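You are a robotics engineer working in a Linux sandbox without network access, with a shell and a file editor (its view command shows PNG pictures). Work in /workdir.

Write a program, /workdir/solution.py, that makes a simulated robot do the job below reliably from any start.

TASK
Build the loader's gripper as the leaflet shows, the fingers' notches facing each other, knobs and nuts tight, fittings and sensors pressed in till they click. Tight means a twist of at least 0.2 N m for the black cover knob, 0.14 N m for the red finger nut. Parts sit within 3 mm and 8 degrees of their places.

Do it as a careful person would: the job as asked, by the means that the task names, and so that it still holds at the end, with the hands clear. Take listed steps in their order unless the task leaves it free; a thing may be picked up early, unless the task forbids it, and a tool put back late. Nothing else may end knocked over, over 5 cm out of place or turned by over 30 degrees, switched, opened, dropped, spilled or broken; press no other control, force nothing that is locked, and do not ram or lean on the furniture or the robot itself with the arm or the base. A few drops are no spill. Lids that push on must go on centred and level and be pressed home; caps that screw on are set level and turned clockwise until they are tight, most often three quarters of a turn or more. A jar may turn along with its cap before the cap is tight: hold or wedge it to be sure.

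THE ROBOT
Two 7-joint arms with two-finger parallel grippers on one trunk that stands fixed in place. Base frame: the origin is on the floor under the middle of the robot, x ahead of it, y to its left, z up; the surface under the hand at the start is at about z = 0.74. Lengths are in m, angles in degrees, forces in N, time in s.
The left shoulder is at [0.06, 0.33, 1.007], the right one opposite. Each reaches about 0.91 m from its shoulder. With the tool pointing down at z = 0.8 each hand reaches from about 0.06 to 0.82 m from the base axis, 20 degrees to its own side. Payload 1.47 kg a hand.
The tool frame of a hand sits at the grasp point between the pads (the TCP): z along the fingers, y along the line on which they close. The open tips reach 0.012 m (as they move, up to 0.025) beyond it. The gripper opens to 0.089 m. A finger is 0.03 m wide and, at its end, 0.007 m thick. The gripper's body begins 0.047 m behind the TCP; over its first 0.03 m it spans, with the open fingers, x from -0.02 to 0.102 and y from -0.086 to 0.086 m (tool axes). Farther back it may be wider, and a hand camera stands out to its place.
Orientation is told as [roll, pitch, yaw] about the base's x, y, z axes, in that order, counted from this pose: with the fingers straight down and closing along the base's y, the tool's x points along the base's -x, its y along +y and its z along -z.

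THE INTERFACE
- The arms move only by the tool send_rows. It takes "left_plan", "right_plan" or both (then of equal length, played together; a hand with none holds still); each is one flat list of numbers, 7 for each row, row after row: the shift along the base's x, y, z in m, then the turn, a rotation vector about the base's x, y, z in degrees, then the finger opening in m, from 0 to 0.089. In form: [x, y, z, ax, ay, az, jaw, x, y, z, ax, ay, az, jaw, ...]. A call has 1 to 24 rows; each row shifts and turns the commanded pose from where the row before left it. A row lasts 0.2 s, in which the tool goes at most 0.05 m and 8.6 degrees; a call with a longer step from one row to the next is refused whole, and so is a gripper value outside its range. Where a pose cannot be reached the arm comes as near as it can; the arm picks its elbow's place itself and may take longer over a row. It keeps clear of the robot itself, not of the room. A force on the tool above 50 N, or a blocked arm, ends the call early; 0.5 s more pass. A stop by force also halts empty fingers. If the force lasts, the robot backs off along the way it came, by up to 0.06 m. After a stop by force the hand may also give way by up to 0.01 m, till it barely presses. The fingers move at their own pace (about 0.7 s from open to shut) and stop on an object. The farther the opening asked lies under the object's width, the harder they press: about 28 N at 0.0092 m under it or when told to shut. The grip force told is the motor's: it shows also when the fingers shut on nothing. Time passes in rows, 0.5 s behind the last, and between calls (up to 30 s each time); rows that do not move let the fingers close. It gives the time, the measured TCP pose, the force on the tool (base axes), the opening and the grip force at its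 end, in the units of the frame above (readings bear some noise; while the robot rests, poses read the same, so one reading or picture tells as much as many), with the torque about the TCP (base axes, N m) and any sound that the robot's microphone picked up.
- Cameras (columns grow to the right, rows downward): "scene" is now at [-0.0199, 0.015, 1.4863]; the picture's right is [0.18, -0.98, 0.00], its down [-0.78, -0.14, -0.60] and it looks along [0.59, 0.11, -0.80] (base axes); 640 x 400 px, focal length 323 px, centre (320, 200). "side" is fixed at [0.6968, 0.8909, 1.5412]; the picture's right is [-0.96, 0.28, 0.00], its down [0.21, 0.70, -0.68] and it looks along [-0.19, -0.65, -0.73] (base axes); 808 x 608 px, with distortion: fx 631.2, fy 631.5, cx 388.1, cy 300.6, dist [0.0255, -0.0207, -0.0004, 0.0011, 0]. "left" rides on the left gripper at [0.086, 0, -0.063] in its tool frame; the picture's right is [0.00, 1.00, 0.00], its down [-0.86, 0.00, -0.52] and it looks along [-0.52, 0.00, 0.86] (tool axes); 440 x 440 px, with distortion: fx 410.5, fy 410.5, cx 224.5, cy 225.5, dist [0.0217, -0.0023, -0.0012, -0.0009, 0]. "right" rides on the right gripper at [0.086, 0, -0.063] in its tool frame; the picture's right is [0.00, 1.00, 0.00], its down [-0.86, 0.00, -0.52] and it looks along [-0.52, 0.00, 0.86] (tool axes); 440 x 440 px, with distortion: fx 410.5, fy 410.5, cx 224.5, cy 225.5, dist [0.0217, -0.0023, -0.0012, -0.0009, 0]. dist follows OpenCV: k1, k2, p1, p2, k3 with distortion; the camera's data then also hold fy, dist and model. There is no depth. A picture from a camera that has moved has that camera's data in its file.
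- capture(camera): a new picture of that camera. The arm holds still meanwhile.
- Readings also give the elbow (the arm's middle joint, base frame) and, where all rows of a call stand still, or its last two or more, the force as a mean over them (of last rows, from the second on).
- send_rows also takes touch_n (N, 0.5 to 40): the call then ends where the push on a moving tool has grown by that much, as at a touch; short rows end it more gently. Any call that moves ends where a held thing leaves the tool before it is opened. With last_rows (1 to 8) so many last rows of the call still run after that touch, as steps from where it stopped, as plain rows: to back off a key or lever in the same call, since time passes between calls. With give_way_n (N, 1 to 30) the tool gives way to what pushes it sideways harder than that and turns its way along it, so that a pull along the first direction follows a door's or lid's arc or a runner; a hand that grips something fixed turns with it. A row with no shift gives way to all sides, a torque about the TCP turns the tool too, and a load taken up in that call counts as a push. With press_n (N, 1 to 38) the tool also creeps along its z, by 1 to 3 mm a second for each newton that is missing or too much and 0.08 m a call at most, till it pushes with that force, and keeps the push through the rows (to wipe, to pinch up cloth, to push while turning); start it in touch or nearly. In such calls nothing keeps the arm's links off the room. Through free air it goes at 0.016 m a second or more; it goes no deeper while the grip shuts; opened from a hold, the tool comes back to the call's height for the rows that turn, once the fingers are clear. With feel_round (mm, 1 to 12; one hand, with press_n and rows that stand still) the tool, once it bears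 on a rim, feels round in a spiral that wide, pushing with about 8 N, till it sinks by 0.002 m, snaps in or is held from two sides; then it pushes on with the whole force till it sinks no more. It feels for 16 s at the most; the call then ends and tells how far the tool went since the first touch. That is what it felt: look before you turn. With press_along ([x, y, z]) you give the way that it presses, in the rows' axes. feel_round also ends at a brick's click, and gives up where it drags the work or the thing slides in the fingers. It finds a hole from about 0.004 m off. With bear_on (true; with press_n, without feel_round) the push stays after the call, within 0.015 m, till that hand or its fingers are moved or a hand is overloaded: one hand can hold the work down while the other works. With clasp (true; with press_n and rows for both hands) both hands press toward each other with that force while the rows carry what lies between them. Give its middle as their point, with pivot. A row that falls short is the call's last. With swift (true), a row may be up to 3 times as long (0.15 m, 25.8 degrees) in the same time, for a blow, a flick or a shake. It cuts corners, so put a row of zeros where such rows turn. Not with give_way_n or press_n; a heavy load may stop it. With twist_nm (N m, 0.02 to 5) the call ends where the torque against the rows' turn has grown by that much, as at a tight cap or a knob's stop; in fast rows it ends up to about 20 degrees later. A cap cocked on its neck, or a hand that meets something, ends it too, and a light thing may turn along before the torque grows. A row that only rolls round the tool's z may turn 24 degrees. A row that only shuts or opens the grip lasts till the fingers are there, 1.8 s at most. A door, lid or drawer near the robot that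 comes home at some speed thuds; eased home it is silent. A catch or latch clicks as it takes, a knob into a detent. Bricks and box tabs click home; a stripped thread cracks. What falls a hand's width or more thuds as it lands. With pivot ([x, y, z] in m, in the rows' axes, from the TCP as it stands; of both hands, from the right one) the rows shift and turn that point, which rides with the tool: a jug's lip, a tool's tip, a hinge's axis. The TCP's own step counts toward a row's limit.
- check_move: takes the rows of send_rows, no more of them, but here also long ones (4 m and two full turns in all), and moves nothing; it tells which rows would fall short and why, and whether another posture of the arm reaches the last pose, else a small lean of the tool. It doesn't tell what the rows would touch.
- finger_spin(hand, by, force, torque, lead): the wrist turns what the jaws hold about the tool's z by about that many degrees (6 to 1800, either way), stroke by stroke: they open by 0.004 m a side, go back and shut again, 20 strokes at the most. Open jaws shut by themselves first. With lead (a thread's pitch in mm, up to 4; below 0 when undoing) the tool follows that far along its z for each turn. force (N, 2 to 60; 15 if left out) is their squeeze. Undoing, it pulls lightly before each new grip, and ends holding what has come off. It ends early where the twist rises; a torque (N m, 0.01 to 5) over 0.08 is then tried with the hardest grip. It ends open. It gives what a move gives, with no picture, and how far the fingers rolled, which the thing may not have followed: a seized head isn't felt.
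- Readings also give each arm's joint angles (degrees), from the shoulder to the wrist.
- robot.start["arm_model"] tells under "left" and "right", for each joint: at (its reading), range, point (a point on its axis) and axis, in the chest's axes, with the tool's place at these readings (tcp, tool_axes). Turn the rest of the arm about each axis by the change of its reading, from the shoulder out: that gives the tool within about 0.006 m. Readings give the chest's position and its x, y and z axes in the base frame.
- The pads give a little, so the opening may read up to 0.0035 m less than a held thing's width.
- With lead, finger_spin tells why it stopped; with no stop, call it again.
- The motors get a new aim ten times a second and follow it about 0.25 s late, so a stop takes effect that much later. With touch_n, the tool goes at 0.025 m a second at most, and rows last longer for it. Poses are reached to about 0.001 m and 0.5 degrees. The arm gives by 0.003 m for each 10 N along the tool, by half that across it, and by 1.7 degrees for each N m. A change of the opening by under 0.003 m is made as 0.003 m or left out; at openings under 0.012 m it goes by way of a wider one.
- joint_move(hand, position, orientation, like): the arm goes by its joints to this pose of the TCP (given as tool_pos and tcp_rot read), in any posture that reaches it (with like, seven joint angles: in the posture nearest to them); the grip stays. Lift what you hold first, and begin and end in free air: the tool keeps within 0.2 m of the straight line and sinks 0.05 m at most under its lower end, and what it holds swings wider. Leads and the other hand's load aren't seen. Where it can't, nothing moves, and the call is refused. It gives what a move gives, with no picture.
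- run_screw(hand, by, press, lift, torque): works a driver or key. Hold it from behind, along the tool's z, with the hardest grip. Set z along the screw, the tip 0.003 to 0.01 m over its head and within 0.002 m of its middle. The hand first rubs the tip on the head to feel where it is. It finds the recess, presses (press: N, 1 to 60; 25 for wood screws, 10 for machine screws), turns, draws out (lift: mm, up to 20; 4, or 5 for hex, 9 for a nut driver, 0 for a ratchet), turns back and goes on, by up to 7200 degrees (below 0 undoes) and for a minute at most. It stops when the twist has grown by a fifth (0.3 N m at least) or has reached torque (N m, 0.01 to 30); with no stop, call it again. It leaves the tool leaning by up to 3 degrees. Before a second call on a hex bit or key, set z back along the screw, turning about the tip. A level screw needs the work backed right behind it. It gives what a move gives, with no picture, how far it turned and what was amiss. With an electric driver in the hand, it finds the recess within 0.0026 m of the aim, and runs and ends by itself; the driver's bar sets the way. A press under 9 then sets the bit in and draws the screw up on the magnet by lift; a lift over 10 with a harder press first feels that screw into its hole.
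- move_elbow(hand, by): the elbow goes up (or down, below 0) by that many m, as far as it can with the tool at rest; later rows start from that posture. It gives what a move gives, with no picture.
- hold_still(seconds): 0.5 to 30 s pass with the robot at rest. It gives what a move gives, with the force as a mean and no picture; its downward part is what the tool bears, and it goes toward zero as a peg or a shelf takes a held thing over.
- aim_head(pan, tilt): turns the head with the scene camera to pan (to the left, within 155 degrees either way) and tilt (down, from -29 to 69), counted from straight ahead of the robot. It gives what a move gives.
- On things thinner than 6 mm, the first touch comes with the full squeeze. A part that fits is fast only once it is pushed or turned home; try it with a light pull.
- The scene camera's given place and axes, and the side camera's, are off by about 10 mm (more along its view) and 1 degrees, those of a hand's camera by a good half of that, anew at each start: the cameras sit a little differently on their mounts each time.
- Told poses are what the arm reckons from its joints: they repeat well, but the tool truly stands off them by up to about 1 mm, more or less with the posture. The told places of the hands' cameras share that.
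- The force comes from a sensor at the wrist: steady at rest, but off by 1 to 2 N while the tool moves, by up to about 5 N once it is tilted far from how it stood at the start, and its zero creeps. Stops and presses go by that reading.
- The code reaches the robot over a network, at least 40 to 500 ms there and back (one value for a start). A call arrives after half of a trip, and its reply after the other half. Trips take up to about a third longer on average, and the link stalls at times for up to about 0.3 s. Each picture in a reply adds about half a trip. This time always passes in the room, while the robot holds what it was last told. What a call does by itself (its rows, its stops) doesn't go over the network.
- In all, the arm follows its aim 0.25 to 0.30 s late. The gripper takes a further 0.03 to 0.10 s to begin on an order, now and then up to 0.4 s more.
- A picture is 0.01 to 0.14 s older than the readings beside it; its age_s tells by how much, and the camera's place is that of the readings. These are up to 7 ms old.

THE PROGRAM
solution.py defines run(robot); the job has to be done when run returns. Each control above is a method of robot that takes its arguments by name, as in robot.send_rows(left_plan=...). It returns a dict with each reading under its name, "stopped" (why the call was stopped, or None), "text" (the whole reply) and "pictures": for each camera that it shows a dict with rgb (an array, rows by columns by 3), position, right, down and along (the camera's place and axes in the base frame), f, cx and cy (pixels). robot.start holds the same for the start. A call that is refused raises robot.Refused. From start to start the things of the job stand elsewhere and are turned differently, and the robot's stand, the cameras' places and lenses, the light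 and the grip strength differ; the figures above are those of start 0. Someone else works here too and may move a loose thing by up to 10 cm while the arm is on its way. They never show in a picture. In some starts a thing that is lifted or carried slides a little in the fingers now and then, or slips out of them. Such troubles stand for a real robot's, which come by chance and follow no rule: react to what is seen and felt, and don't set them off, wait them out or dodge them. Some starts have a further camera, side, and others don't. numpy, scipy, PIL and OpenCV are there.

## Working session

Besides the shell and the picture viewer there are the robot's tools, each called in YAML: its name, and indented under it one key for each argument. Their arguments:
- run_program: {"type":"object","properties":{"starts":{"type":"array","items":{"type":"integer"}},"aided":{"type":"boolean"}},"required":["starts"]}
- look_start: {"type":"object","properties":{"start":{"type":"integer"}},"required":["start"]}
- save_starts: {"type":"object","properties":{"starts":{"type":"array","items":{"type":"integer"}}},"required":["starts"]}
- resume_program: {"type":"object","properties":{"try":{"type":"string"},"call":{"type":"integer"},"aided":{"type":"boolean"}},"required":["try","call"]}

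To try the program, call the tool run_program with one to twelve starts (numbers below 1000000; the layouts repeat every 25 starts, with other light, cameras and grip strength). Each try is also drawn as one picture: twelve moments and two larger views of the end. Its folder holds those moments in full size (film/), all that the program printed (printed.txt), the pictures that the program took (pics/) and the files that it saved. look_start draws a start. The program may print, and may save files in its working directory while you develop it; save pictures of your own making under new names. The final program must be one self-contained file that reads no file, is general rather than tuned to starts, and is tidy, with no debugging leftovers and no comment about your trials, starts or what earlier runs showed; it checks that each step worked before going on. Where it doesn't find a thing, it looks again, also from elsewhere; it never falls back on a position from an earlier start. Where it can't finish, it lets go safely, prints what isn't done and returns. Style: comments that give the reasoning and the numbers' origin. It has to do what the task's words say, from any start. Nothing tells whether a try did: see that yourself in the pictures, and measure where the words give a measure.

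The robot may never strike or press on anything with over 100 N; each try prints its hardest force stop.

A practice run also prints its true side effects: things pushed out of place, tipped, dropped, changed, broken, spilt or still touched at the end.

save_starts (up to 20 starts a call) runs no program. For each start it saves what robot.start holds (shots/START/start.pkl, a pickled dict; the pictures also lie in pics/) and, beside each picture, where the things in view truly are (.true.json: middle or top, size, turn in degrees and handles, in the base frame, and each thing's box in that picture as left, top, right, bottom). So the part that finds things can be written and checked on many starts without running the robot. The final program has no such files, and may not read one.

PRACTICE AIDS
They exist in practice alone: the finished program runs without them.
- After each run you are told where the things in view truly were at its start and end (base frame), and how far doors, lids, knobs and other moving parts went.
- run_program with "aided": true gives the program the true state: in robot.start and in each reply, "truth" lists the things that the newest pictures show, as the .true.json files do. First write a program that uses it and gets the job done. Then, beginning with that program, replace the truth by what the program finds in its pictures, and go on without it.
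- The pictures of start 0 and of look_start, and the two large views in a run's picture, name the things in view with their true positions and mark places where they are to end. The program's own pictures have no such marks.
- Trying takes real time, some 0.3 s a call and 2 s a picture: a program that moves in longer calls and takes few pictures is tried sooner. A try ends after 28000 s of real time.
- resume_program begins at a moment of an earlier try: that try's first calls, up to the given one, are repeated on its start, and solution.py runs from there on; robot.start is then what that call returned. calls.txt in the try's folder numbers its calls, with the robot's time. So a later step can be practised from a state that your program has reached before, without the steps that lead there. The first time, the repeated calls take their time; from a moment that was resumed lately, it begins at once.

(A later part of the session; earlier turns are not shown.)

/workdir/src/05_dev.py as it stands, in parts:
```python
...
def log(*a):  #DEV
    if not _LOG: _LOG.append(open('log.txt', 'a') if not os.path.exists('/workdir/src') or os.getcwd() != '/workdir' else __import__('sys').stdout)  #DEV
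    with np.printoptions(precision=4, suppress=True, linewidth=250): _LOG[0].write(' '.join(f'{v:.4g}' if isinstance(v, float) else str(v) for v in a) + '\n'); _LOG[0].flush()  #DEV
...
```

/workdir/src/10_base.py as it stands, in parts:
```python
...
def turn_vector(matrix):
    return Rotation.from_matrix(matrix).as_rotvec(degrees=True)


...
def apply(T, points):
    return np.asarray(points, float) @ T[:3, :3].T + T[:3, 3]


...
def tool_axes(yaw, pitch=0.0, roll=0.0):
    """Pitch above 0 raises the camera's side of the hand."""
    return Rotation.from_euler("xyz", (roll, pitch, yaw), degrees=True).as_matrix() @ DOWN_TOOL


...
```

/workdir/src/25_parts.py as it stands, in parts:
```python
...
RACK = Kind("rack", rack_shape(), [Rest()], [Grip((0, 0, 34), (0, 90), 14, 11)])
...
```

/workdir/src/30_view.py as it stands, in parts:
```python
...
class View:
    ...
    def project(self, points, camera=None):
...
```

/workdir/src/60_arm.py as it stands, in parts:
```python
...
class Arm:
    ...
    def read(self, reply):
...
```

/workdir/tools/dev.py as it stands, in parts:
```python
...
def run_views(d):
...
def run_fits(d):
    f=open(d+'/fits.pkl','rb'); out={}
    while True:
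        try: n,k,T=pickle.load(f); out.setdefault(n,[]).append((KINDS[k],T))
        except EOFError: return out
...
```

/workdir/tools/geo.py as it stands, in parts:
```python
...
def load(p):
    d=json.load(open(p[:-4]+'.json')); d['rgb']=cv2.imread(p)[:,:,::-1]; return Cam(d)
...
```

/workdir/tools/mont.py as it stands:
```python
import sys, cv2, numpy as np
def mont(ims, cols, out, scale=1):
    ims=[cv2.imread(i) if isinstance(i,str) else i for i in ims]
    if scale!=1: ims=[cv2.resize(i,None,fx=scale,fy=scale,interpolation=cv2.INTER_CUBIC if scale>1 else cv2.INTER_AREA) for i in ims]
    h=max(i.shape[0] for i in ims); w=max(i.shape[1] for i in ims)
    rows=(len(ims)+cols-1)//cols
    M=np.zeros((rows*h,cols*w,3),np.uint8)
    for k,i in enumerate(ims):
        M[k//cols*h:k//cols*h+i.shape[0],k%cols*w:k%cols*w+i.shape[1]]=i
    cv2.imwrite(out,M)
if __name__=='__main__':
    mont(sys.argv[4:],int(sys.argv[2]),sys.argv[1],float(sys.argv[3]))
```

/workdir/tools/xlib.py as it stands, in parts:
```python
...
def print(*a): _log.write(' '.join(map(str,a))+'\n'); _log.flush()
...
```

```bash
cd /workdir && sed -n 260,501p src/80_job.py; cat tools/dev.py; cat tools/brief.sh tools/rows.sh tools/build.py
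```

```text
        if not slid:
            T = fit(view, shape, known, pads, (0.2, 0.3, 0.2, 0.1, 0.1, 0.1), 1 * MM)
        log_fit(view, load.kind, T)  #DEV
        load.local = inverse(arm.tool) @ T
        return slid

    # ---- handling

    def pick(self, thing, plan):
        arm, grasp, kind = plan.arm, plan.grasp, thing.kind
        self.make_way(arm)
        tool = thing.pose @ grasp.taking
        tips = apply(tool, hand_points(grasp.width, grasp.width)[0])[:, 2].min()
        gap = max(0.03, apply(thing.pose, kind.skin)[:, 2].max() + 0.012 - tips)
        self.travel(arm, raised(tool, gap), grasp.opening)
        view = arm.look()
        frame = pose(thing.middle)
        T = fit(view, kind.shape, thing.pose, frame, (3, 3, 0, 0, 0, 4 * (kind.rests[0].period > 0)), 3 * MM)
        support = support_of(view, kind.shape, T)[0]
        log("    pregrasp", kind.name, support, (T - thing.pose)[:3, 3] * 1000, yaw_of(T) - yaw_of(thing.pose))  #DEV
        log_fit(view, kind, T)  #DEV
        if support < 0.3 or apart(T, thing.pose)[0] > 5 * MM:
            raise Trouble(f"the {kind.name} is no longer where it was seen")
        thing.pose, tool = T, T @ grasp.taking
        arm.move(arm.corrected(raised(tool, 0.012)), 0.01)
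        if arm.move(arm.corrected(tool), 2 * MM, touch_n=5):
            if arm.tool[2, 3] > tool[2, 3] + 2 * MM:
                raise Trouble(f"a finger met something beside the {kind.name}")
            arm.rise(0.7 * MM)
        arm.set_jaw(grasp.width - 0.012)
        if not -5 * MM < arm.width - grasp.width < 2 * MM:
            arm.set_jaw(grasp.opening)
            raise Trouble(f"the fingers missed the {kind.name}")
        self.scene.things.remove(thing)
        if kind is COVER and thing.middle[2] > self.scene.level + 0.01:
            self.scene.things.append(Thing(TRESTLE, flat_pose(*thing.middle[:2], self.scene.level, yaw_of(T))))
            self.scene.things[-1].fixed = True
        arm.load = Load(kind, inverse(arm.tool) @ tool @ inverse(grasp.local), arm.width)
        self.see_load(arm, arm.look())

    def let_go(self, arm):
        load, arm.load = arm.load, None
        arm.set_jaw(load.width + RELEASE + 1.5 * MM)
        thing = Thing(load.kind, arm.tool @ load.local)
        self.scene.things.append(thing)
        return thing

    def set_down(self, arm, goal):
        tool = goal @ inverse(arm.load.local)
        self.travel(arm, raised(tool, 0.015))
        arm.move(raised(tool, -3 * MM), 1.5 * MM, touch_n=3)
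        self.let_go(arm)

    def see_place(self, arm, view, step):
        """How the view shows the body and the step's parent; gives the error of the arm's own reckoning."""
        scene, body = self.scene, self.scene.body
        held = [(arm.load.kind.shape, arm.tool @ arm.load.local)] if arm.load else []
        frame = pose(step.place(scene)[:3, 3])
        seen = fit(view, BODY.shape, body.pose, frame, (1, 1, 0.7, 0.15, 0.15, 0.2), 2.5 * MM, scene.solids(body) + held)
        error = seen @ inverse(body.pose)
        log("    error", (apply(error, frame[:3, 3]) - frame[:3, 3]) * 1000, turn_vector(error[:3, :3]), support_of(view, BODY.shape, seen, scene.solids(body) + held))  #DEV
        log_fit(view, BODY, seen)  #DEV
        if step.parent:
            rack = step.parent.thing
            others = scene.solids(rack, error) + held
            T = fit(view, RACK.shape, error @ rack.pose, error @ rack.pose, (1.5, 0.7, 0, 0, 0, 0.5), 2 * MM, others)
            log("    rack", (inverse(error @ rack.pose) @ T)[:3, 3] * 1000, support_of(view, RACK.shape, T, others))  #DEV
            log_fit(view, RACK, T)  #DEV
            rack.pose = inverse(error) @ T
        return error

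    def lower_in(self, arm, step, tool):
        """Lowers the part from just over its mouth; True if it gets as deep as it should."""
        arm.move(raised(tool, step.mouth + 3 * MM), 5 * MM)
        if self.see_load(arm, arm.look()):
            return False
        end = arm.corrected(tool)
        rows, height = [], step.mouth + 3 * MM
        while height > -2 * MM:
            # A stop takes 0.25 s to act, so the rows are short wherever a touch is likely.
            height -= 3 * MM if step.drop + 5.5 * MM < height < step.mouth - 4 * MM else 0.8 * MM
            rows.append(raised(end, height))
        arm.play(rows, touch_n=4)
        enough = step.mouth - 0.8 * MM if step.twist else step.drop + 2.5 * MM
        log("    left", (arm.tool - tool)[:3, 3] * 1000)  #DEV
        if arm.tool[2, 3] - tool[2, 3] > enough:
            arm.play([arm.aim] * 3, press_n=9, feel_round=3, press_along=[0, 0, -1])
            log("    felt", (arm.tool - tool)[:3, 3] * 1000)  #DEV
            arm.aim = arm.tool
        return arm.tool[2, 3] - tool[2, 3] < enough

    def insert(self, arm, step, alike):
        kind = step.kind
        hover = step.top + (0.022 if step.parent else 0.014)
        self.travel(arm, raised(step.place(self.scene) @ alike @ inverse(arm.load.local), hover))
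        for _ in range(3):
            view = arm.look()
            self.see_load(arm, view)
            error = self.see_place(arm, view, step)
            tool = error @ step.place(self.scene) @ alike @ inverse(arm.load.local)
            arm.move(raised(tool, step.top + 8 * MM), 8 * MM)
            if self.lower_in(arm, step, tool):
                return tool, error
            arm.move(raised(tool, hover), 8 * MM)
        raise Trouble(f"the {kind.name} does not go in")

    def screw(self, arm, step, seated):
        """Runs a knob or nut down its stud, stroke by stroke, and tightens it."""
        load, arm.load = arm.load, None
        grip, lead = step.kind.grips[0], THREAD_LEAD[step.kind]
        # Across the pads the part is centred, whatever the camera says.
        axis = apply(arm.tool, load.local[:3, 3] * (abs(load.local[0, 3]) > 1.5 * MM, 0, 1))
        axis[2] = (seated @ load.local)[2, 3] + grip.middle[2] - grip.depth + tip_reach(grip.width)
        height = arm.tool[2, 3] - seated[2, 3]

        def clockwise(start, angles):
            return [flat_pose(*axis, -angle) @ pose(-axis) @ start for angle in angles]

        def room():
            return 168 - arm.kinematics.sense * arm.joints[6]

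        def regrip():
            """Back by whole lobes of the knob, and toward where the stud pulled the hand."""
            axis[:2] += np.clip(0.1 * arm.force[:2], -1, 1) * MM
            arm.set_jaw(load.width + 9 * MM)
            arm.aim = raised(arm.aim, (arm.tool - arm.aim)[2, 3])  # rolling rows follow the thread by themselves
            upright = pose(axis + max(height, 0) * UP, tool_axes(yaw_of(arm.tool) + 180))
            arm.move(upright)
            arm.play(clockwise(upright, -22.5 * np.arange(1, 2 * int((335 - room()) / 45) + 1)))
            arm.set_jaw(load.width - 4 * MM)

        for stroke in range(16):
            before = arm.joints[6]
            pace = 15 if stroke else 8  # the first grip may be askew, and only a pure roll may go fast
            met = arm.play(clockwise(arm.aim, np.arange(pace, room(), pace)), twist_nm=0.08)
            height -= lead * abs(arm.joints[6] - before) / 360
            log("    height", height * 1000)  #DEV
            if met:
                if room() < 70:
                    regrip()
                arm.set_jaw(load.width - 12 * MM)
                twists = []
                while len(twists) < 12 and max(twists, default=0) < 1.5 * step.twist:
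                    arm.play(clockwise(arm.aim, (2, 4)))
                    twists.append(arm.moment[2])
                log("    twists", twists)  #DEV
                if max(twists) > 1.2 * step.twist:
                    arm.set_jaw(load.width + 9 * MM)
                    return
            regrip()
        raise Trouble(f"the {step.name} does not get tight")

    def press(self, arm, step, error):
        top = apply(error @ step.place(self.scene), (0, 0, step.kind.shape.bounds()[1, 2]))
        options = [pose(top - axes[:, 2] * tip_reach(0), axes) for axes in
                   [tool_axes(yaw_of(self.scene.body.pose) + yaw) for yaw in range(0, 360, 15)]]
        heights = self.scene.heights(without=step.thing)
        costs = heights.crowding(options, 0.0, 0.0) + arm.kinematics.strain(options)
        tool = options[costs.argmin()]
        self.travel(arm, raised(tool, 0.012), 0.0)
        arm.move(arm.corrected(tool), 1 * MM, touch_n=3)
        clicked = False
        while not clicked and arm.force[2] < 36 and arm.aim[2, 3] > tool[2, 3] - 0.03:
            arm.move(raised(arm.aim, -3 * MM), 1 * MM)
            clicked = "snap" in arm.reply["text"] or "click" in arm.reply["text"]
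        log("    pressed", clicked, (arm.tool[2, 3] - tool[2, 3]) * 1000, arm.force)  #DEV
        arm.move(raised(tool, 0.03), 0.01)

    def inspect(self, arm, step):
        """Looks at the part in its place."""
        thing = step.thing
        view = arm.look()
        error = self.see_place(arm, view, step)
        others = self.scene.solids(thing, error)
        T = fit(view, thing.kind.shape, error @ thing.pose, pose(thing.middle), (2, 2, 3, 2, 2, 5), 3 * MM, others)
        off = inverse(error @ thing.pose) @ T  #DEV
        log("    sits", step.name, support_of(view, thing.kind.shape, T, others), off[:3, 3] * 1000, turn_vector(off[:3, :3]))  #DEV
        log_fit(view, thing.kind, T)  #DEV
        if step.kind is RACK:
            seen = inverse(error) @ T
            thing.pose = flat_pose(*seen[:2, 3], thing.pose[2, 3], yaw_of(seen))

    def mount(self, step):
        for _ in range(3):
            thing, plan = self.locate(step)
            log("  plan", plan.arm.hand, plan.final, plan.cost, tilt_of(thing.pose @ plan.grasp.taking), plan.goal[:3, 3], plan.grasp.opening)  #DEV
            self.pick(thing, plan)
            if plan.final:
                break
            self.set_down(plan.arm, plan.goal)
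        else:
            raise Trouble(f"the {step.kind.name} could not be brought within reach")
        arm, alike = plan.arm, inverse(step.place(self.scene)) @ plan.goal
        tool, error = self.insert(arm, step, alike)
        if step.twist:
            self.screw(arm, step, tool)
            self.scene.things.append(Thing(step.kind, step.place(self.scene)))
            step.thing = self.scene.things[-1]
        else:
            step.thing = self.let_go(arm)
        step.thing.pose, step.thing.fixed = step.place(self.scene) @ alike, True
        arm.rise(0.045)
        if step.clicks:
            self.press(arm, step, error)
        self.inspect(arm, step)

    def recover(self):
        for arm in self.arms:
            if arm.load and arm.width < arm.load.width - 3 * MM:
                arm.load, spot = None, arm.tool[:3, 3].copy()
                arm.aim = arm.tool
                arm.rise(0.03)
                self.look_over(arm, spot, 0.3)
                raise Trouble("slip")  #DEV
            if arm.load:
                raise Trouble("a part is still in the hand")

    def build(self):
        if not dev_restore(self): self.survey()  #DEV
        self.survey()  #FINAL
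        for step in self.steps:
            if step.thing: continue  #DEV
            dev_save(self, step)  #DEV
            for attempt in range(4):
                try:
                    self.mount(step)
                    break
                except Trouble as trouble:
                    log("TROUBLE", step.name, trouble)  #DEV
                    self.recover()
            else:
                raise Trouble(f"the {step.name} could not be mounted")
        for arm in self.arms:
            self.park(arm)


def run(robot):
    job = Job(robot)
    try:
        job.build()
    except Trouble as trouble:
        print(trouble)
import glob, json, sys, os, pickle, time
for _f in sorted(glob.glob('/workdir/src/*.py')): exec(compile(open(_f).read(),_f,'exec'),globals())
sys.path.insert(0,'/workdir/tools')
from mont import mont
np.set_printoptions(precision=3,suppress=True,linewidth=200)
def loadpic(p):
    d=json.load(open(p[:-4]+'.json')); d['rgb']=cv2.imread(p)[:,:,::-1].copy(); return d
def draw(view,items,k=2,crop=None):
    im=cv2.resize(view.rgb[:,:,::-1],None,fx=k,fy=k,interpolation=cv2.INTER_CUBIC); al=[]
    for shape,T,*o in items:
        px=visible_edges(view,shape,T,*o)[2]; al.append(px)
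        for u in px: cv2.circle(im,tuple(np.round(((u+.5)*k-.5)*8).astype(int)),6,(255,0,255),-1,cv2.LINE_AA,3)
    if crop:
        c=((np.concatenate(al).min(0)+np.concatenate(al).max(0))/2*k).astype(int)
        im=cv2.getRectSubPix(im,(crop,crop),(float(c[0]),float(c[1])))
    return im
def measure(views,make,dims,T,free=(0,1,5),fixed=(),mount=None,reaches=(8,6,4,3,2,1.5,1.5,1.5),intr=False,others=(),quiet=False):
    """joint fit of dims, pose and (optionally) the mount"""
    names=[k for k in dims if k not in fixed]; dims=dict(dims); counts=[]; oc=Shape.count
    def build(d,rec):
        it=iter(counts)
        if rec: counts.clear()
        def cnt(self,l):
            if rec: counts.append(oc(self,l)); return counts[-1]
            return next(it)
        Shape.count=cnt; s=make(type('D',(),d)); Shape.count=oc; return s
    for reach in reaches:
        s0=build(dims,1); ds=[build({**dims,k:dims[k]+.01},0) for k in names]; Js=[];rs=[];ws=[]
        for v in views:
            if mount is not None: v.pose=v.told@mount
            seen,P,px,n=visible_edges(v,s0,T,others); off,w=find_edges(v,px,n,reach); eye=apply(inverse(T),v.eye); cols=[]
            for s in ds: cols.append(v.project(apply(T,s.edges(eye)[0][seen])))
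            for i in free: cols.append(v.project(apply(nudged(T,np.eye(6)[i]*.01),P)))
            if mount is not None:
                for i in range(6): cols.append(v.project(apply(T,P),nudged(v.pose,np.eye(6)[i]*.01)))
                if intr: cols.append(px+(px-v.centre)*1e-4)
            Js.append(np.array([((c-px)*n).sum(1)*100 for c in cols]).T); rs.append(off); ws.append(w)
        J=np.concatenate(Js);r=np.concatenate(rs);w0=np.concatenate(ws); x=np.zeros(J.shape[1])
        for it in range(8):
            w=w0/(1+((r-J@x)/(reach*.3))**2); x=np.linalg.solve(J.T@(J*w[:,None])+.3*np.eye(len(x)),J.T@(w*r))
        for k,d in zip(names,x): dims[k]+=d
        six=np.zeros(6); six[list(free)]=x[len(names):len(names)+len(free)]; T=nudged(T,six)
        if mount is not None:
            mount=nudged(mount,x[len(names)+len(free):][:6])
            if intr:
                for v in views: v.focal=v.focal*(1+x[-1]*.01)
    if not quiet:
        print({k:round(float(v),2) for k,v in dims.items()}); print('pose',T[:3,3]*1000,round(yaw_of(T),2),'rms',np.sqrt((w*(r-J@x)**2).sum()/w.sum()).round(2))
        if mount is not None: print('mount',mount[:3,3]*1000,turn_vector(mount[:3,:3]),views[0].focal)
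    return dims,T,mount,build(dims,1)
def fingers_open(v):
    m=np.zeros((440,440),np.uint8); cv2.fillPoly(m,[np.array([[0,295],[45,295],[75,380],[60,440],[0,440]]),np.array([[440,295],[400,295],[368,380],[385,440],[440,440]])],1); v.blocked=m>0; return v
def run_views(d):
    out=[]; f=open(d+'/views.pkl','rb'); recs=[]
    while True:
        try: recs.append(pickle.load(f))
        except EOFError: break
    files=sorted([p for p in glob.glob(d+'/pics/*.png') if ('_left' in p or '_right' in p) and '/000_' not in p],key=lambda p:int(os.path.basename(p).split('_')[0]))
    for r,p in zip(recs,files[len(files)-len(recs):] if len(files)>len(recs) else files):
        v=View(loadpic(p),r['mount'],r['width']); v.rec=r; v.file=p; v.number=r['n']; out.append(v)
    return out
PAL=dict(mat=(0,90,0),grey=(128,128,128),light=(255,255,255),dark=(60,0,60),wood=(60,110,150),red=(0,0,255),orange=(0,128,255),brass=(0,255,255),blue=(255,80,0))
def labels(m):
    im=np.zeros(m['mat'].shape+(3,),np.uint8)
    for k,c in PAL.items(): im[m[k]]=c
    return im
def load_state(f):
    st=pickle.loads(__import__('zlib').decompress(open(f,'rb').read())); kinds={k.name:k for k in globals().values() if isinstance(k,Kind)}
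    sc=Scene(st['things'][0][1]); sc.relief=st['relief']/1000
    for name,T,merit,fixed,i in st['things'][1:]:
        t=Thing(kinds[name],T,merit); t.fixed=fixed; t.step=i; sc.things.append(t)
    return sc,st
NAMES={'brass pinion':'pinion','slotted cover':'cover','rack slide':'rack','blue riser block':'riser','notched finger':'notched finger','black cover knob':'knob','red finger nut':'nut','brass air fitting':'fitting','orange jaw sensor':'sensor'}
KINDS={k.name:k for k in list(globals().values()) if isinstance(k,Kind)}
def run_fits(d):
    f=open(d+'/fits.pkl','rb'); out={}
    while True:
        try: n,k,T=pickle.load(f); out.setdefault(n,[]).append((KINDS[k],T))
        except EOFError: return out
def show(d,nums,cols=3,k=1.0,out='v/a.png',plain=False):
    vs={v.number:v for v in run_views(d) if v.number in nums}; F=run_fits(d); ims=[]
    for n in nums:
        fs=[] if plain else F.get(n,[])
        im=draw(vs[n],[(a.shape,T,[(b.shape,U) for b,U in fs if b is not a]) for a,T in fs],k) if fs else cv2.resize(vs[n].rgb[:,:,::-1],None,fx=k,fy=k,interpolation=cv2.INTER_CUBIC)
        cv2.putText(im,str(n),(4,16),0,.6,(0,255,255),1); ims.append(im)
    while len(ims)%cols: ims.append(ims[0]*0)
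    cv2.imwrite(out,np.vstack([np.hstack(ims[i:i+cols]) for i in range(0,len(ims),cols)]))
#!/bin/bash
# brief.sh rundir [from-step-pattern]
awk -v p="${2:-STEP}" '$0~"^STEP" && $0~p {on=1} on' $1/log.txt | grep -v -e '^      seen' -e ' pic ' -e '^    #' | sed -E 's/([0-9]\.[0-9]{2})[0-9]+/\1/g; s/ +/ /g'
#!/bin/bash
# rows.sh rundir from to
awk -v a=$2 -v b=$3 '/^    #/{n=substr($1,2)+0; if(n>=a&&n<=b&&$2!="pic")print}' $1/log.txt | sed -E "s/ +/ /g; s/stopped in row ([0-9]+) \((left|right) hand\):/STOP \1/; s/the force on the tool changed by as much.*/touch/; s/ \[[-0-9 ]+ ([-0-9]+)\]( |$)/ j7=\1 /; s/\[ /[/g" | cut -c1-${4:-190}
import glob,sys
# usage: build.py [--final] [--state file] [--stop n] [extra.py]
a=sys.argv[1:]; final='--final' in a
txt=''.join(open(f).read() for f in sorted(glob.glob('/workdir/src/*.py'))+[x for x in a if x.endswith('.py')])
if final: txt=''.join(l.replace('  #FINAL','') for l in txt.splitlines(True) if not l.rstrip().endswith('#DEV'))
else: txt=''.join(l for l in txt.splitlines(True) if not l.rstrip().endswith('#FINAL'))
if '--state' in a: txt+=f"DEV['state']={open(a[a.index('--state')+1],'rb').read()!r}\n"
if '--stop' in a: txt+=f"DEV['stop']={int(a[a.index('--stop')+1])}\n"
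open('/workdir/solution.py','w').write(txt); compile(txt,'solution.py','exec'); print(len(txt.splitlines()),'lines')
```

```bash
cd /workdir && tools/brief.sh runs/016_start10 | grep -v -e height -e 'error' | cut -c1-170
```

```text
STEP 0 pinion at #41 call 40 real 163
 plan right True 2.18 10 [ 0.61 -0.04 0.77] 0.02
 pregrasp pinion 0.90 [ 0.13 -0.11 0. ] 0
 load pinion 0.85 4.55e-13 [ 0. 0. -0.] [ 0. -0. -0.] 
 load pinion 0.83 0.06 [ 0.12 -0.00 -0.13 ] [ 0.00 -0.06 0.00] 
 load pinion 0.82 0.12 [-0.16 -0.02 0.12] [ 0.00 -0.15 0.00] 
 left [ 0.39 -0.97 -0.04]
 sits pinion (np.float64(0.89), 143) [ 0.43 -0.32 -0.48 ] [-0.26 0.00 0.02]
STEP 1 left rack at #61 call 60 real 202
 plan right True 0.29 0 [0.62 0.00 0.77] 0.02
 pregrasp rack 0.85 [ 0.68 -1.66 0. ] -0.07
 load rack 0.83 3.01e-13 [-0. 0. 0.] [ 0. 0. -0.] 
 load rack 0.83 0.78 [ 0.10 -0.18 0.08 ] [0.08 0.26 0.13] 
 load rack 0.85 0.74 [-0.42 0.04 0.67] [0.02 0.57 0.03] 
 left [ 0.67 -0.97 10.89 ]
 felt [ 0.47 -0.07 -0.20 ]
 sits left rack (np.float64(0.88), 344) [-0.47 -0.08 0.54] [ 0.24 -0.05 0.06]
STEP 2 right rack at #83 call 82 real 237
 plan right True 0.12 0 [ 0.61 -0.10 0.77] 0.02
 pregrasp rack 0.83 [-0.23 -0.07 0. ] -0.01
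 load rack 0.74 5.62e-13 [-0. 0. 0.] [-0. 0. 0.] 
 load rack 0.84 0.52 [ 0.14 -0.11 -0.07] [ 0.06 -0.44 -0.02] 
 load rack 0.83 0.25 [ 0.27 0.04 -0.21] [ 0.02 -0.53 -0.03] 
 left [ 0.12 -0.70 0.31 ]
 sits right rack (np.float64(0.91), 331) [0.54 0.18 0.50 ] [-0.36 -0.17 0.33]
STEP 3 cover at #102 call 101 real 266
 plan left True 0.22 0 [ 0.61 -0.04 0.78 ] 0.07
 pregrasp cover 0.87 [-0.38 0.07 0. ] -0.07
 load cover 0.89 1.06e-12 [-0. -0. 0.] [ 0. -0. 0.] 
 load cover 0.88 0.19 [-0.01 0.00 0.06] [ 0.00 -0.03 0.00] 
 load cover 0.89 0.23 [-0.02 -0.00 0.11] [0.00 0.00 0.00] 
 left [ 0.02 -1.01 17.98]
 felt [0.62 0.08 3.38]
 sits cover (np.float64(0.83), 314) [-0.90 0.03 1.42] [-0.36 0.84 0.24]
STEP 4 left knob at #124 call 123 real 306
 plan left True 0.12 1.20e-06 [0.62 0.04 0.79 ] 0.04
 pregrasp knob 0.83 [-0.09 0.31 0. ] -0.39
 load knob 0.86 3.12e-13 [-0. 0. 0.] [ 0. -0. 0.] 
 load knob 0.78 0.09 [ 0.26 0.01 -0.20] [ 0.00 0.24 -0.00] 
 load knob 0.82 0.10 [-0.13 -0.00 0.14] [ 0.00 0.02 -0.01 ] 
 left [-0.05 0.06 7.39]
 twists [np.float64(0.16), np.float64(0.24), np.float64(0.3), np.float64(0.3), np.float64(0.35)]
 sits left knob (np.float64(0.78), 169) [ 0.34 -0.08 0.13] [ -0.62 -0.22 -17.63]
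STEP 5 right knob at #190 call 189 real 449
 plan right True 0.07 1.20e-06 [ 0.61 -0.14 0.79 ] 0.04
 pregrasp knob 0.77 [ 0.03 -0.61 0. ] 0.00
 load knob 0.81 3.39e-13 [-0. 0. -0.] [ 0. -0. 0.] 
 load knob 0.82 0.23 [ 0.33 0.03 -0.24] [0.00 0.43 0.01] 
 load knob 0.81 0.22 [-0.49 -0.02 0.45] [ 0.00 -0.02 0.01] 
 left [ 0.25 -1.17 7.93]
 twists [np.float64(0.22), np.float64(0.22), np.float64(0.22), np.float64(0.26), np.float64(0.33)]
 sits right knob (np.float64(0.76), 169) [ 0.13 -0.05 -0.17] [ 0.17 -1.63 -16.48]
STEP 6 left riser at #258 call 257 real 594
 plan right True 0.67 1.20e-06 [0.62 0.00 0.79] 0.03
 pregrasp riser 0.89 [-0.47 0.23 0. ] -0.02
 load riser 0.90 3.32e-13 [-0. 0. -0.] [ 0. -0. 0.] 
 load riser 0.87 0.41 [-0.23 -0.06 0.25] [-0.00 -0.76 -0.00] 
 rack [ 0.61 -0.13 0. ] (np.float64(0.85), 169)
 load riser 0.85 0.33 [-0.07 0.01 -0.07] [-0.00 -0.51 0.00] 
 left [ 0.91 -0.85 23.34]
 felt [-0.28 -1.35 -0.05]
 rack [-0.38 0.62 -0. ] (np.float64(0.80), 93)
 sits left riser (np.float64(0.90), 229) [ 0.35 -1.21 2.04] [-0.58 0.47 0.59]
STEP 7 right riser at #277 call 276 real 625
 plan right True 0.62 0 [ 0.62 -0.10 0.79] 0.03
 pregrasp riser 0.88 [-0.56 -0.16 0. ] -0.25
 load riser 0.84 2.66e-13 [ 0. 0. -0.] [ 0. -0. 0.] 
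 load riser 0.87 0.37 [ 0.18 -0.09 -0.15] [-0.01 0.47 0.01] 
 rack [-0.21 -0.12 0. ] (np.float64(0.84), 168)
 load riser 0.85 0.81 [ 0.11 -0.03 -0.35] [-0.00 0.72 -0.00] 
 left [ 0.68 -1.14 23.37]
 felt [ 1.08 -2.14 -0.52]
 rack [-0.01 0.40 0. ] (np.float64(0.83), 93)
 sits right riser (np.float64(0.89), 229) [-0.69 -0.83 2.07] [-0.20 0.21 -0.42]
STEP 8 left notched finger at #296 call 295 real 659
 plan right True 0.10 1.20e-06 [0.61 0.00 0.80] 0.05
 pregrasp notched finger 0.91 [0.04 0.16 0. ] 0.00
 load notched finger 0.87 3.75e-13 [-0. 0. 0.] [-0. 0. -0.] 
 load notched finger 0.84 0.15 [-0.03 0.01 0.00 ] [ 0.01 -0.17 -0.02] 
 rack [ 0.03 -0.00 0. ] (np.float64(0.81), 92)
 load notched finger 0.82 0.23 [ 0.42 0.00 -0.36] [ 0.02 0.18 -0.05] 
 left [ 1.13 -0.70 -0.12]
 rack [-0.10 0.04 0. ] (np.float64(0.84), 69)
 sits left notched finger (np.float64(0.84), 296) [ 0.44 -0.10 0.01] [ 0.28 -0.15 0.16 ]
STEP 9 right notched finger at #314 call 313 real 681
 plan right True 0.26 1.20e-06 [ 0.62 -0.10 0.80] 0.05
 pregrasp notched finger 0.88 [-0.09 0.19 0. ] -0.01
 load notched finger 0.86 6.48e-13 [0. 0. 0.] [ 0. 0. -0.] 
 load notched finger 0.88 0.14 [ 0.08 -0.03 -0.06] [ 0.00 0.11 -0.00] 
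 rack [-0.09 -0.07 0. ] (np.float64(0.72), 60)
 load notched finger 0.89 0.28 [ 0.36 -0.00 -0.30] [0.00 0.35 0.00] 
 left [ 0.72 -0.46 11.55]
 felt [ 0.32 -0.86 0.15]
 rack [-0.26 0.04 -0. ] (np.float64(0.85), 67)
 sits right notched finger (np.float64(0.83), 311) [-1.23 0.20 1.35] [ 0.33 0.22 -0.53 ]
STEP 10 left nut at #333 call 332 real 711
 plan left True 0.50 0 [0.61 0.00 0.82] 0.03
 pregrasp nut 0.63 [ 0.42 -0.08 0. ] 0
 load nut 0.72 6.39e-13 [ 0. -0. 0.] [ 0. -0. 0.] 
 load nut 0.75 1.67 [ 1.01 -0.21 -1.16 ] [-0.00 2.50 0.00] 
 rack [ 0.24 -0.32 0. ] (np.float64(0.88), 70)
 load nut 0.72 1.34 [ 0.99 -0.22 -0.97] [-0.00 2.25 0.00] 
 left [-0.30 -0.34 6.16]
 twists [np.float64(0.03), np.float64(0.1), np.float64(0.13), np.float64(0.16), np.float64(0.21), np.float64(0.22)]
 rack [-0.34 -0.65 0. ] (np.float64(0.90), 7)
 sits left nut (np.float64(0.76), 150) [ 0.68 -0.89 1.64] [-0.66 -0.38 0.04]
STEP 11 right nut at #401 call 400 real 833
 plan right True 0.51 0 [ 0.62 -0.10 0.82] 0.03
 pregrasp nut 0.72 [-0.31 0.46 0. ] 0
 load nut 0.74 6.01e-13 [ 0. -0. -0.] [ 0. -0. 0.] 
 load nut 0.68 0.88 [-0.88 -0.19 0.87] [-0.00 -0.38 0.00] 
 rack [0.21 0.32 0. ] (np.float64(0.85), 70)
 load nut 0.67 0.45 [-0.96 -0.08 0.84] [-0.00 -0.26 0.00] 
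 left [-0.69 -0.82 6.21]
 twists [np.float64(0.05), np.float64(0.09), np.float64(0.13), np.float64(0.16), np.float64(0.19), np.float64(0.21), np.float64(0.23)]
 rack [-0.21 -0.08 0. ] (np.float64(0.79), 6)
 sits right nut (np.float64(0.74), 150) [1.30 1.50 3.10 ] [-0.02 -0.23 -0.07]
STEP 12 left fitting at #469 call 468 real 967
 plan left True 7.68 60 [ 0.57 -0.02 0.75 ] 0.03
 pregrasp fitting 0.78 [-0.58 0.39 0. ] 0.07
 load fitting 0.76 4.11e-13 [-0. 0. 0.] [-0. 0. 0.] 
 load fitting 0.78 0.42 [ 0.36 -0.10 -0.20] [-0.00 -0.77 -0.00] 
 load fitting 0.83 0.24 [ 0.19 -0.00 -0.22] [-0.01 -0.23 0.00] 
 left [-0.28 -0.89 2.25]
 pressed True -0.76 [-8.4 6. 21.9]
 sits left fitting (np.float64(0.80), 219) [ 0.12 -0.01 0.20] [-0.21 -0.40 0.81]
STEP 13 right fitting at #499 call 498 real 1007
 plan left True 8.76 60 [ 0.56 -0.07 0.75 ] 0.03
 pregrasp fitting 0.80 [-0.51 0.09 0. ] 0.12
 load fitting 0.79 2.66e-13 [0. 0. 0.] [ 0. 0. -0.] 
 load fitting 0.78 0.29 [ 0.55 -0.04 -0.36] [ 0.00 -0.70 0.00 ] 
 load fitting 0.83 0.37 [ 0.74 -0.00 -0.66] [ 0.01 -0.75 -0.00] 
 left [ 0.00 -1.10 10.65]
 felt [-0.49 -1.30 3.15]
 pressed True -0.66 [-8.7 8.2 22.5]
 sits right fitting (np.float64(0.81), 218) [ 0.05 -0.14 0.79] [ 0.64 0.03 -0.23]
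STEP 14 left sensor at #529 call 528 real 1055
 plan right True 7.65 50 [0.57 0.03 0.75 ] 0.02
 pregrasp sensor 0.82 [-0.17 -0.32 0. ] 0.11
 load sensor 0.60 3.70e-13 [0. 0. 0.] [-0. -0. 0.] 
 load sensor 0.78 1.79 [ 1.63 0.03 -1.71] [-0.03 4.19 0.02] 
 load sensor 0.74 1.14 [0.57 0.09 0.48] [ 0.01 -4.65 -0.01] 
 left [ 0.99 -0.70 4.25]
 pressed True 0.01 [-6.4 -4.3 17.7]
 sits left sensor (np.float64(0.82), 203) [-0.66 -0.62 -0.57] [-0.66 0.58 0.00]
STEP 15 right sensor at #559 call 558 real 1103
 plan right True 8.15 50 [ 0.56 -0.12 0.75 ] 0.02
 pregrasp sensor 0.75 [ 0.13 -0.14 0. ] -0.21
 load sensor 0.66 4.07e-13 [ 0. 0. -0.] [-0. -0. 0.] 
 load sensor 0.83 0.41 [-0.47 -0.04 0.50] [ 0.03 -0.05 -0.02] 
 load sensor 0.85 0.41 [-0.42 -0.03 0.50] [ 0.05 -0.29 -0.04] 
 left [ 0.88 -0.73 3.38]
 pressed True 0.60 [-5.8 -3. 15.6]
 sits right sensor (np.float64(0.80), 172) [-0.11 -0.43 -0.91] [-0.11 -0.27 -0.00]
```

```bash
cd /workdir && tools/rows.sh runs/016_start10 258 314 230
```

```text
 #259 t=511.9 r 12 [678.3 -75.8 859.9] [0.2, 30.8, -179.4] e [-0.3 -1.4 -0.6] F [-1.6 0.5 0.3] Mz -0.03 w 0.0888 j7=46 
 #261 t=514.6 r 5 [719.5 -74.8 796.5] [0.0, 0.2, 172.6] e [-0.1 -0.7 -0.6] F [0.3 0.1 -0.8] Mz 0.01 w 0.0384 j7=30 
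 #263 t=516.0 r 2 [719.4 -74.2 778.8] [0.1, 0.1, 172.6] e [-0.1 -0.5 -0.3] F [0.1 0. -0.3] Mz 0.02 w 0.0384 j7=30 
 #264 t=518.1 r 7 {'touch_n': 5} [719.3 -74.5 766.3] [0.1, 0.1, 172.5] e [0.1 -1.1 -0.8] F [-0.2 -0.2 -0.3] Mz 0.02 w 0.0384 j7=30 
 #265 t=519.6 r 1 [719.2 -74.6 766.1] [0.1, 0.1, 172.5] e [-0. -1.2 -1. ] F [-0.2 -0.2 -0.3] Mz 0.01 w 0.026 j7=30 
 #267 t=521.0 r 1 [719.2 -74. 778.3] [0.1, 0.1, 172.6] e [-0. -0.6 0.4] F [0.2 0. -0.3] Mz 0.02 w 0.026 j7=30 
 #268 t=524.4 r 14 [619.9 2. 878.5] [0.0, 0.2, -89.2] e [-0.2 -1.3 -0.6] F [0.1 0.2 -0.7] Mz 0.01 w 0.026 j7=-51 
 #270 t=526.0 r 2 [620.2 2.2 864.5] [0.0, 0.2, -89.3] e [0.2 -1.2 -0.8] F [0.1 0. -0.3] Mz 0.02 w 0.026 j7=-51 
 #271 t=527.5 r 4 [619.4 2.4 849.7] [0.0, 0.2, -89.3] e [-0.6 -1. -0.1] F [0.2 -0.2 -0.8] Mz 0.02 w 0.026 j7=-51 
 #273 t=530.4 r 22 {'touch_n': 4} [620.9 2.5 845.1] [0.0, 0.2, -89.3] e [0.2 -1.1 26.1] F [0.1 -0.3 0.2] Mz 0.02 w 0.026 j7=-51 STOP 9 touch
 #274 t=534.3 r 3 {'press_n': 9, 'feel_round': 3, 'press_along': [0, 0, -1]} [619.7 2. 821.7] [0.0, 0.1, -89.5] e [-1.2 -0.5 -23.4] F [-0.1 -0.1 0.3] Mz 0.02 w 0.026 j7=-50 the right tool went since the first touch: [-0.0011, -0.0
 #275 t=535.4 r 1 [619.7 2. 821.6] [0.0, 0.1, -89.5] e [0. 0. -0.1] F [-0.1 0. -0.1] Mz 0.01 w 0.0331 j7=-50 
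 #276 t=536.8 r 4 [620.4 2.5 866. ] [0.0, 0.1, -89.5] e [0.7 0.5 -0.7] F [-0.1 -0.1 -0.5] Mz 0.01 w 0.0331 j7=-51 
 #278 t=541.5 r 15 [692. -463.4 860.2] [0.0, 31.2, 164.8] e [0.6 -0.1 -0.3] F [-1.8 0.6 0.3] Mz 0 w 0.0888 j7=5 
 #280 t=543.7 r 4 [730.6 -473.4 796.7] [0.1, 0.0, 163.1] e [0.4 0.4 -0.4] F [0.1 -0.5 -0.7] Mz 0.02 w 0.0384 j7=4 
 #282 t=545.0 r 2 [730.3 -474.7 778.9] [0.1, 0.0, 163.1] e [0.7 -0.2 -0.2] F [-0.1 -0.2 0. ] Mz 0.01 w 0.0384 j7=4 
 #283 t=547.1 r 7 {'touch_n': 5} [730.3 -473.6 767. ] [0.1, 0.0, 163.1] e [1.4 0.1 -0.1] F [0.3 -0.3 -0.1] Mz 0.01 w 0.0384 j7=4 
 #284 t=548.2 r 1 [730.2 -473.5 766.9] [0.1, 0.0, 162.8] e [1.3 0.2 -0.2] F [-0.2 -0.3 -0.2] Mz 0.02 w 0.026 j7=4 
 #286 t=549.5 r 1 [729.5 -473.1 778.5] [0.1, 0.0, 162.8] e [0.6 0.6 -0.2] F [0.1 -0.2 -0.5] Mz 0.01 w 0.026 j7=4 
 #287 t=553.6 r 17 [619.8 -102.3 879.6] [0.1, 0.1, -90.1] e [-0.2 0.3 -0.3] F [0.4 0. -0.4] Mz 0.02 w 0.026 j7=-59 
 #289 t=555.2 r 2 [620.3 -102.9 865. ] [0.0, 0.1, -90.2] e [0.6 0.2 -0.9] F [0. -0.1 -0.8] Mz 0.01 w 0.026 j7=-59 
 #290 t=556.7 r 4 [620.4 -103.2 850.2] [0.0, 0.1, -90.2] e [0.7 -0.1 -0.2] F [-0.1 -0.2 -0.1] Mz 0.02 w 0.026 j7=-59 
 #292 t=559.6 r 22 {'touch_n': 4} [620.4 -104.2 845.8] [0.0, 0.1, -90.2] e [0.8 -0.6 26.2] F [-0.3 -0.8 0.1] Mz 0.02 w 0.026 j7=-59 STOP 10 touch
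 #293 t=564.6 r 3 {'press_n': 9, 'feel_round': 3, 'press_along': [0, 0, -1]} [620.8 -105.2 821.9] [0.1, 0.4, -89.9] e [0.4 -1. -23.9] F [-0.3 -0.4 0.7] Mz 0.02 w 0.026 j7=-59 the right tool went since the first touch: [-0.0003, -0
 #294 t=565.7 r 1 [620.8 -105.2 821.8] [0.1, 0.4, -89.9] e [0. 0. -0.1] F [-0.1 -0.3 -0.3] Mz 0.02 w 0.0331 j7=-59 
 #295 t=567.1 r 4 [620.5 -105.4 867. ] [0.1, 0.4, -89.9] e [-0.3 -0.2 0.1] F [-0.1 0. -0.4] Mz 0.01 w 0.0331 j7=-60 
 #297 t=570.6 r 10 [400.8 -115.1 875.1] [0.1, 31.0, -150.1] e [-0.3 -0.4 -0.1] F [-0.8 0.3 -0.2] Mz -0.04 w 0.0888 j7=-8 
 #299 t=572.9 r 4 [442.2 -90.7 796.9] [0.0, -0.3, -144.9] e [0.3 0.3 0.3] F [-0.2 0.1 -0.3] Mz 0.02 w 0.052 j7=0 
 #301 t=574.2 r 2 [441.9 -91.1 778.6] [0.0, -0.1, -144.8] e [0.1 0.5 -0. ] F [-0.1 -0.2 -0.1] Mz 0.02 w 0.052 j7=1 
 #302 t=576.3 r 7 {'touch_n': 5} [441.9 -91.1 767.1] [0.0, -0.1, -144.9] e [0.1 0.2 0.5] F [0.3 -0.1 -0.1] Mz 0.02 w 0.052 j7=1 
 #303 t=577.4 r 1 [441.9 -91.1 767.3] [0.0, -0.1, -144.9] e [0.1 0.2 0.7] F [0.1 -0.4 -0.1] Mz 0.02 w 0.04 j7=1 
 #305 t=578.5 r 1 [441.8 -91.6 778.8] [0.0, -0.2, -144.9] e [-0. -0.3 -0.2] F [-0.2 -0.1 -1.1] Mz 0.01 w 0.04 j7=1 
 #306 t=581.3 r 10 [619.7 -2.4 880.4] [-0.1, 0.2, -90.2] e [0. -0. 0.1] F [0. 0. -0.8] Mz 0.01 w 0.04 j7=-53 
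 #308 t=583.1 r 2 [619. -3.3 866.3] [0.0, 0.1, -89.7] e [-0.3 -0.4 -0. ] F [0. -0.5 -0.7] Mz 0.02 w 0.04 j7=-53 
 #309 t=584.5 r 4 [619.3 -3.3 850.7] [-0.1, 0.1, -89.7] e [0. -0.4 -0.1] F [-0.1 -0.2 -1. ] Mz 0.02 w 0.04 j7=-53 
 #311 t=589.4 r 17 {'touch_n': 4} [620.4 -3.6 834.7] [0.0, 0.1, -89.7] e [0.6 -0.3 1.9] F [-0.1 0.1 0.4] Mz 0.02 w 0.04 j7=-52 STOP 17 touch
 #312 t=590.5 r 1 [620.3 -3.6 834.7] [0.0, 0.1, -89.7] e [-0.1 0. 0. ] F [-0.2 0. -0.1] Mz 0.02 w 0.0476 j7=-52 
 #313 t=591.9 r 4 [619.5 -3.7 879.6] [0.0, 0.2, -89.7] e [-0.9 -0.1 -0.1] F [-0.1 -0.2 -0.5] Mz 0.02 w 0.0476 j7=-53 
```

```bash
cd /workdir && cat > /tmp/a.py <<'E'
exec(open('tools/dev.py').read())
import re
for d in ['runs/016_start10','runs/016_start2','runs/016_start5']:
    f=open(d+'/views.pkl','rb'); recs={}
    while True:
        try: r=pickle.load(f); recs[r['n']]=r
        except EOFError: break
    last={}; out={'left':[], 'right':[]}
    for l in open(d+'/log.txt'):
        m=re.match(r'\s+#(\d+) t=\S+ (\w) .*?\[([-\d. ]+)\] \[([-\d., ]+)\] e',l)
        if m: last[m[2]]=(int(m[1]),np.array(m[3].split(),float),np.array(m[4].split(','),float))
        m=re.match(r'\s+#(\d+) pic (\w+)',l)
        if m and m[2][0] in last and last[m[2][0]][0]==int(m[1])-1:
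            n,p,rpy=last[m[2][0]]; T=recs[int(m[1])]['tool']; R=tool_axes(rpy[2],rpy[1],rpy[0])
            dlt=T[:3,3]*1000-p
            out[m[2]].append(np.r_[dlt,dlt@R,turn_vector(R.T@T[:3,:3])])
    for h in out:
        a=np.array(out[h]); print(d,h,len(a),'mean',a.mean(0),'sd',a.std(0))
E
python3 /tmp/a.py
```

```text
runs/016_start10 left 39 mean [-0.046  0.529 -0.405 -0.301 -0.222  0.235  0.046 -0.037  0.031] sd [0.276 0.346 0.255 0.454 0.453 0.316 0.054 0.05  0.05 ]
runs/016_start10 right 73 mean [-0.361  0.554 -0.3    0.177 -0.423  0.269  0.007  0.008  0.014] sd [0.232 0.274 0.274 0.462 0.355 0.329 0.063 0.047 0.037]
runs/016_start2 left 57 mean [-0.426 -0.065 -0.288 -0.135  0.106  0.178 -0.062 -0.055  0.007] sd [0.265 0.26  0.295 0.419 0.365 0.352 0.075 0.086 0.084]
runs/016_start2 right 61 mean [-0.573 -0.224 -0.147 -0.221 -0.205 -0.019  0.008 -0.093  0.01 ] sd [0.288 0.326 0.426 0.621 0.437 0.321 0.086 0.096 0.075]
runs/016_start5 left 38 mean [-0.321 -0.394 -0.291  0.111  0.206  0.235 -0.069 -0.025  0.018] sd [0.273 0.31  0.286 0.444 0.46  0.276 0.062 0.071 0.046]
runs/016_start5 right 79 mean [-0.378 -0.455 -0.131 -0.27   0.021  0.015 -0.024 -0.097  0.014] sd [0.188 0.242 0.205 0.359 0.492 0.242 0.082 0.06  0.04 ]
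```

```bash
cd /workdir && cat > /tmp/a.py <<'E'
exec(open('tools/dev.py').read())
d='runs/016_start10'
vs={v.number:v for v in run_views(d)}; F=run_fits(d)
ims=[]
for n in (269,272,277,288,291,296):
    v=vs[n]
    T=[T for k,T in F[n if n not in (272,291) else n-3] if k is RACK][0]
    c=v.project(apply(T,(0,0,.04)))
    k=4
    im=cv2.resize(v.rgb[:,:,::-1],None,fx=k,fy=k,interpolation=cv2.INTER_CUBIC)
    ims.append(cv2.getRectSubPix(im,(520,520),(float(c[0]*k),float(c[1]*k))))
cv2.imwrite('v/a.png',np.vstack([np.hstack(ims[:3]),np.hstack(ims[3:])]))
E
python3 /tmp/a.py
```

```text
(no output)
```

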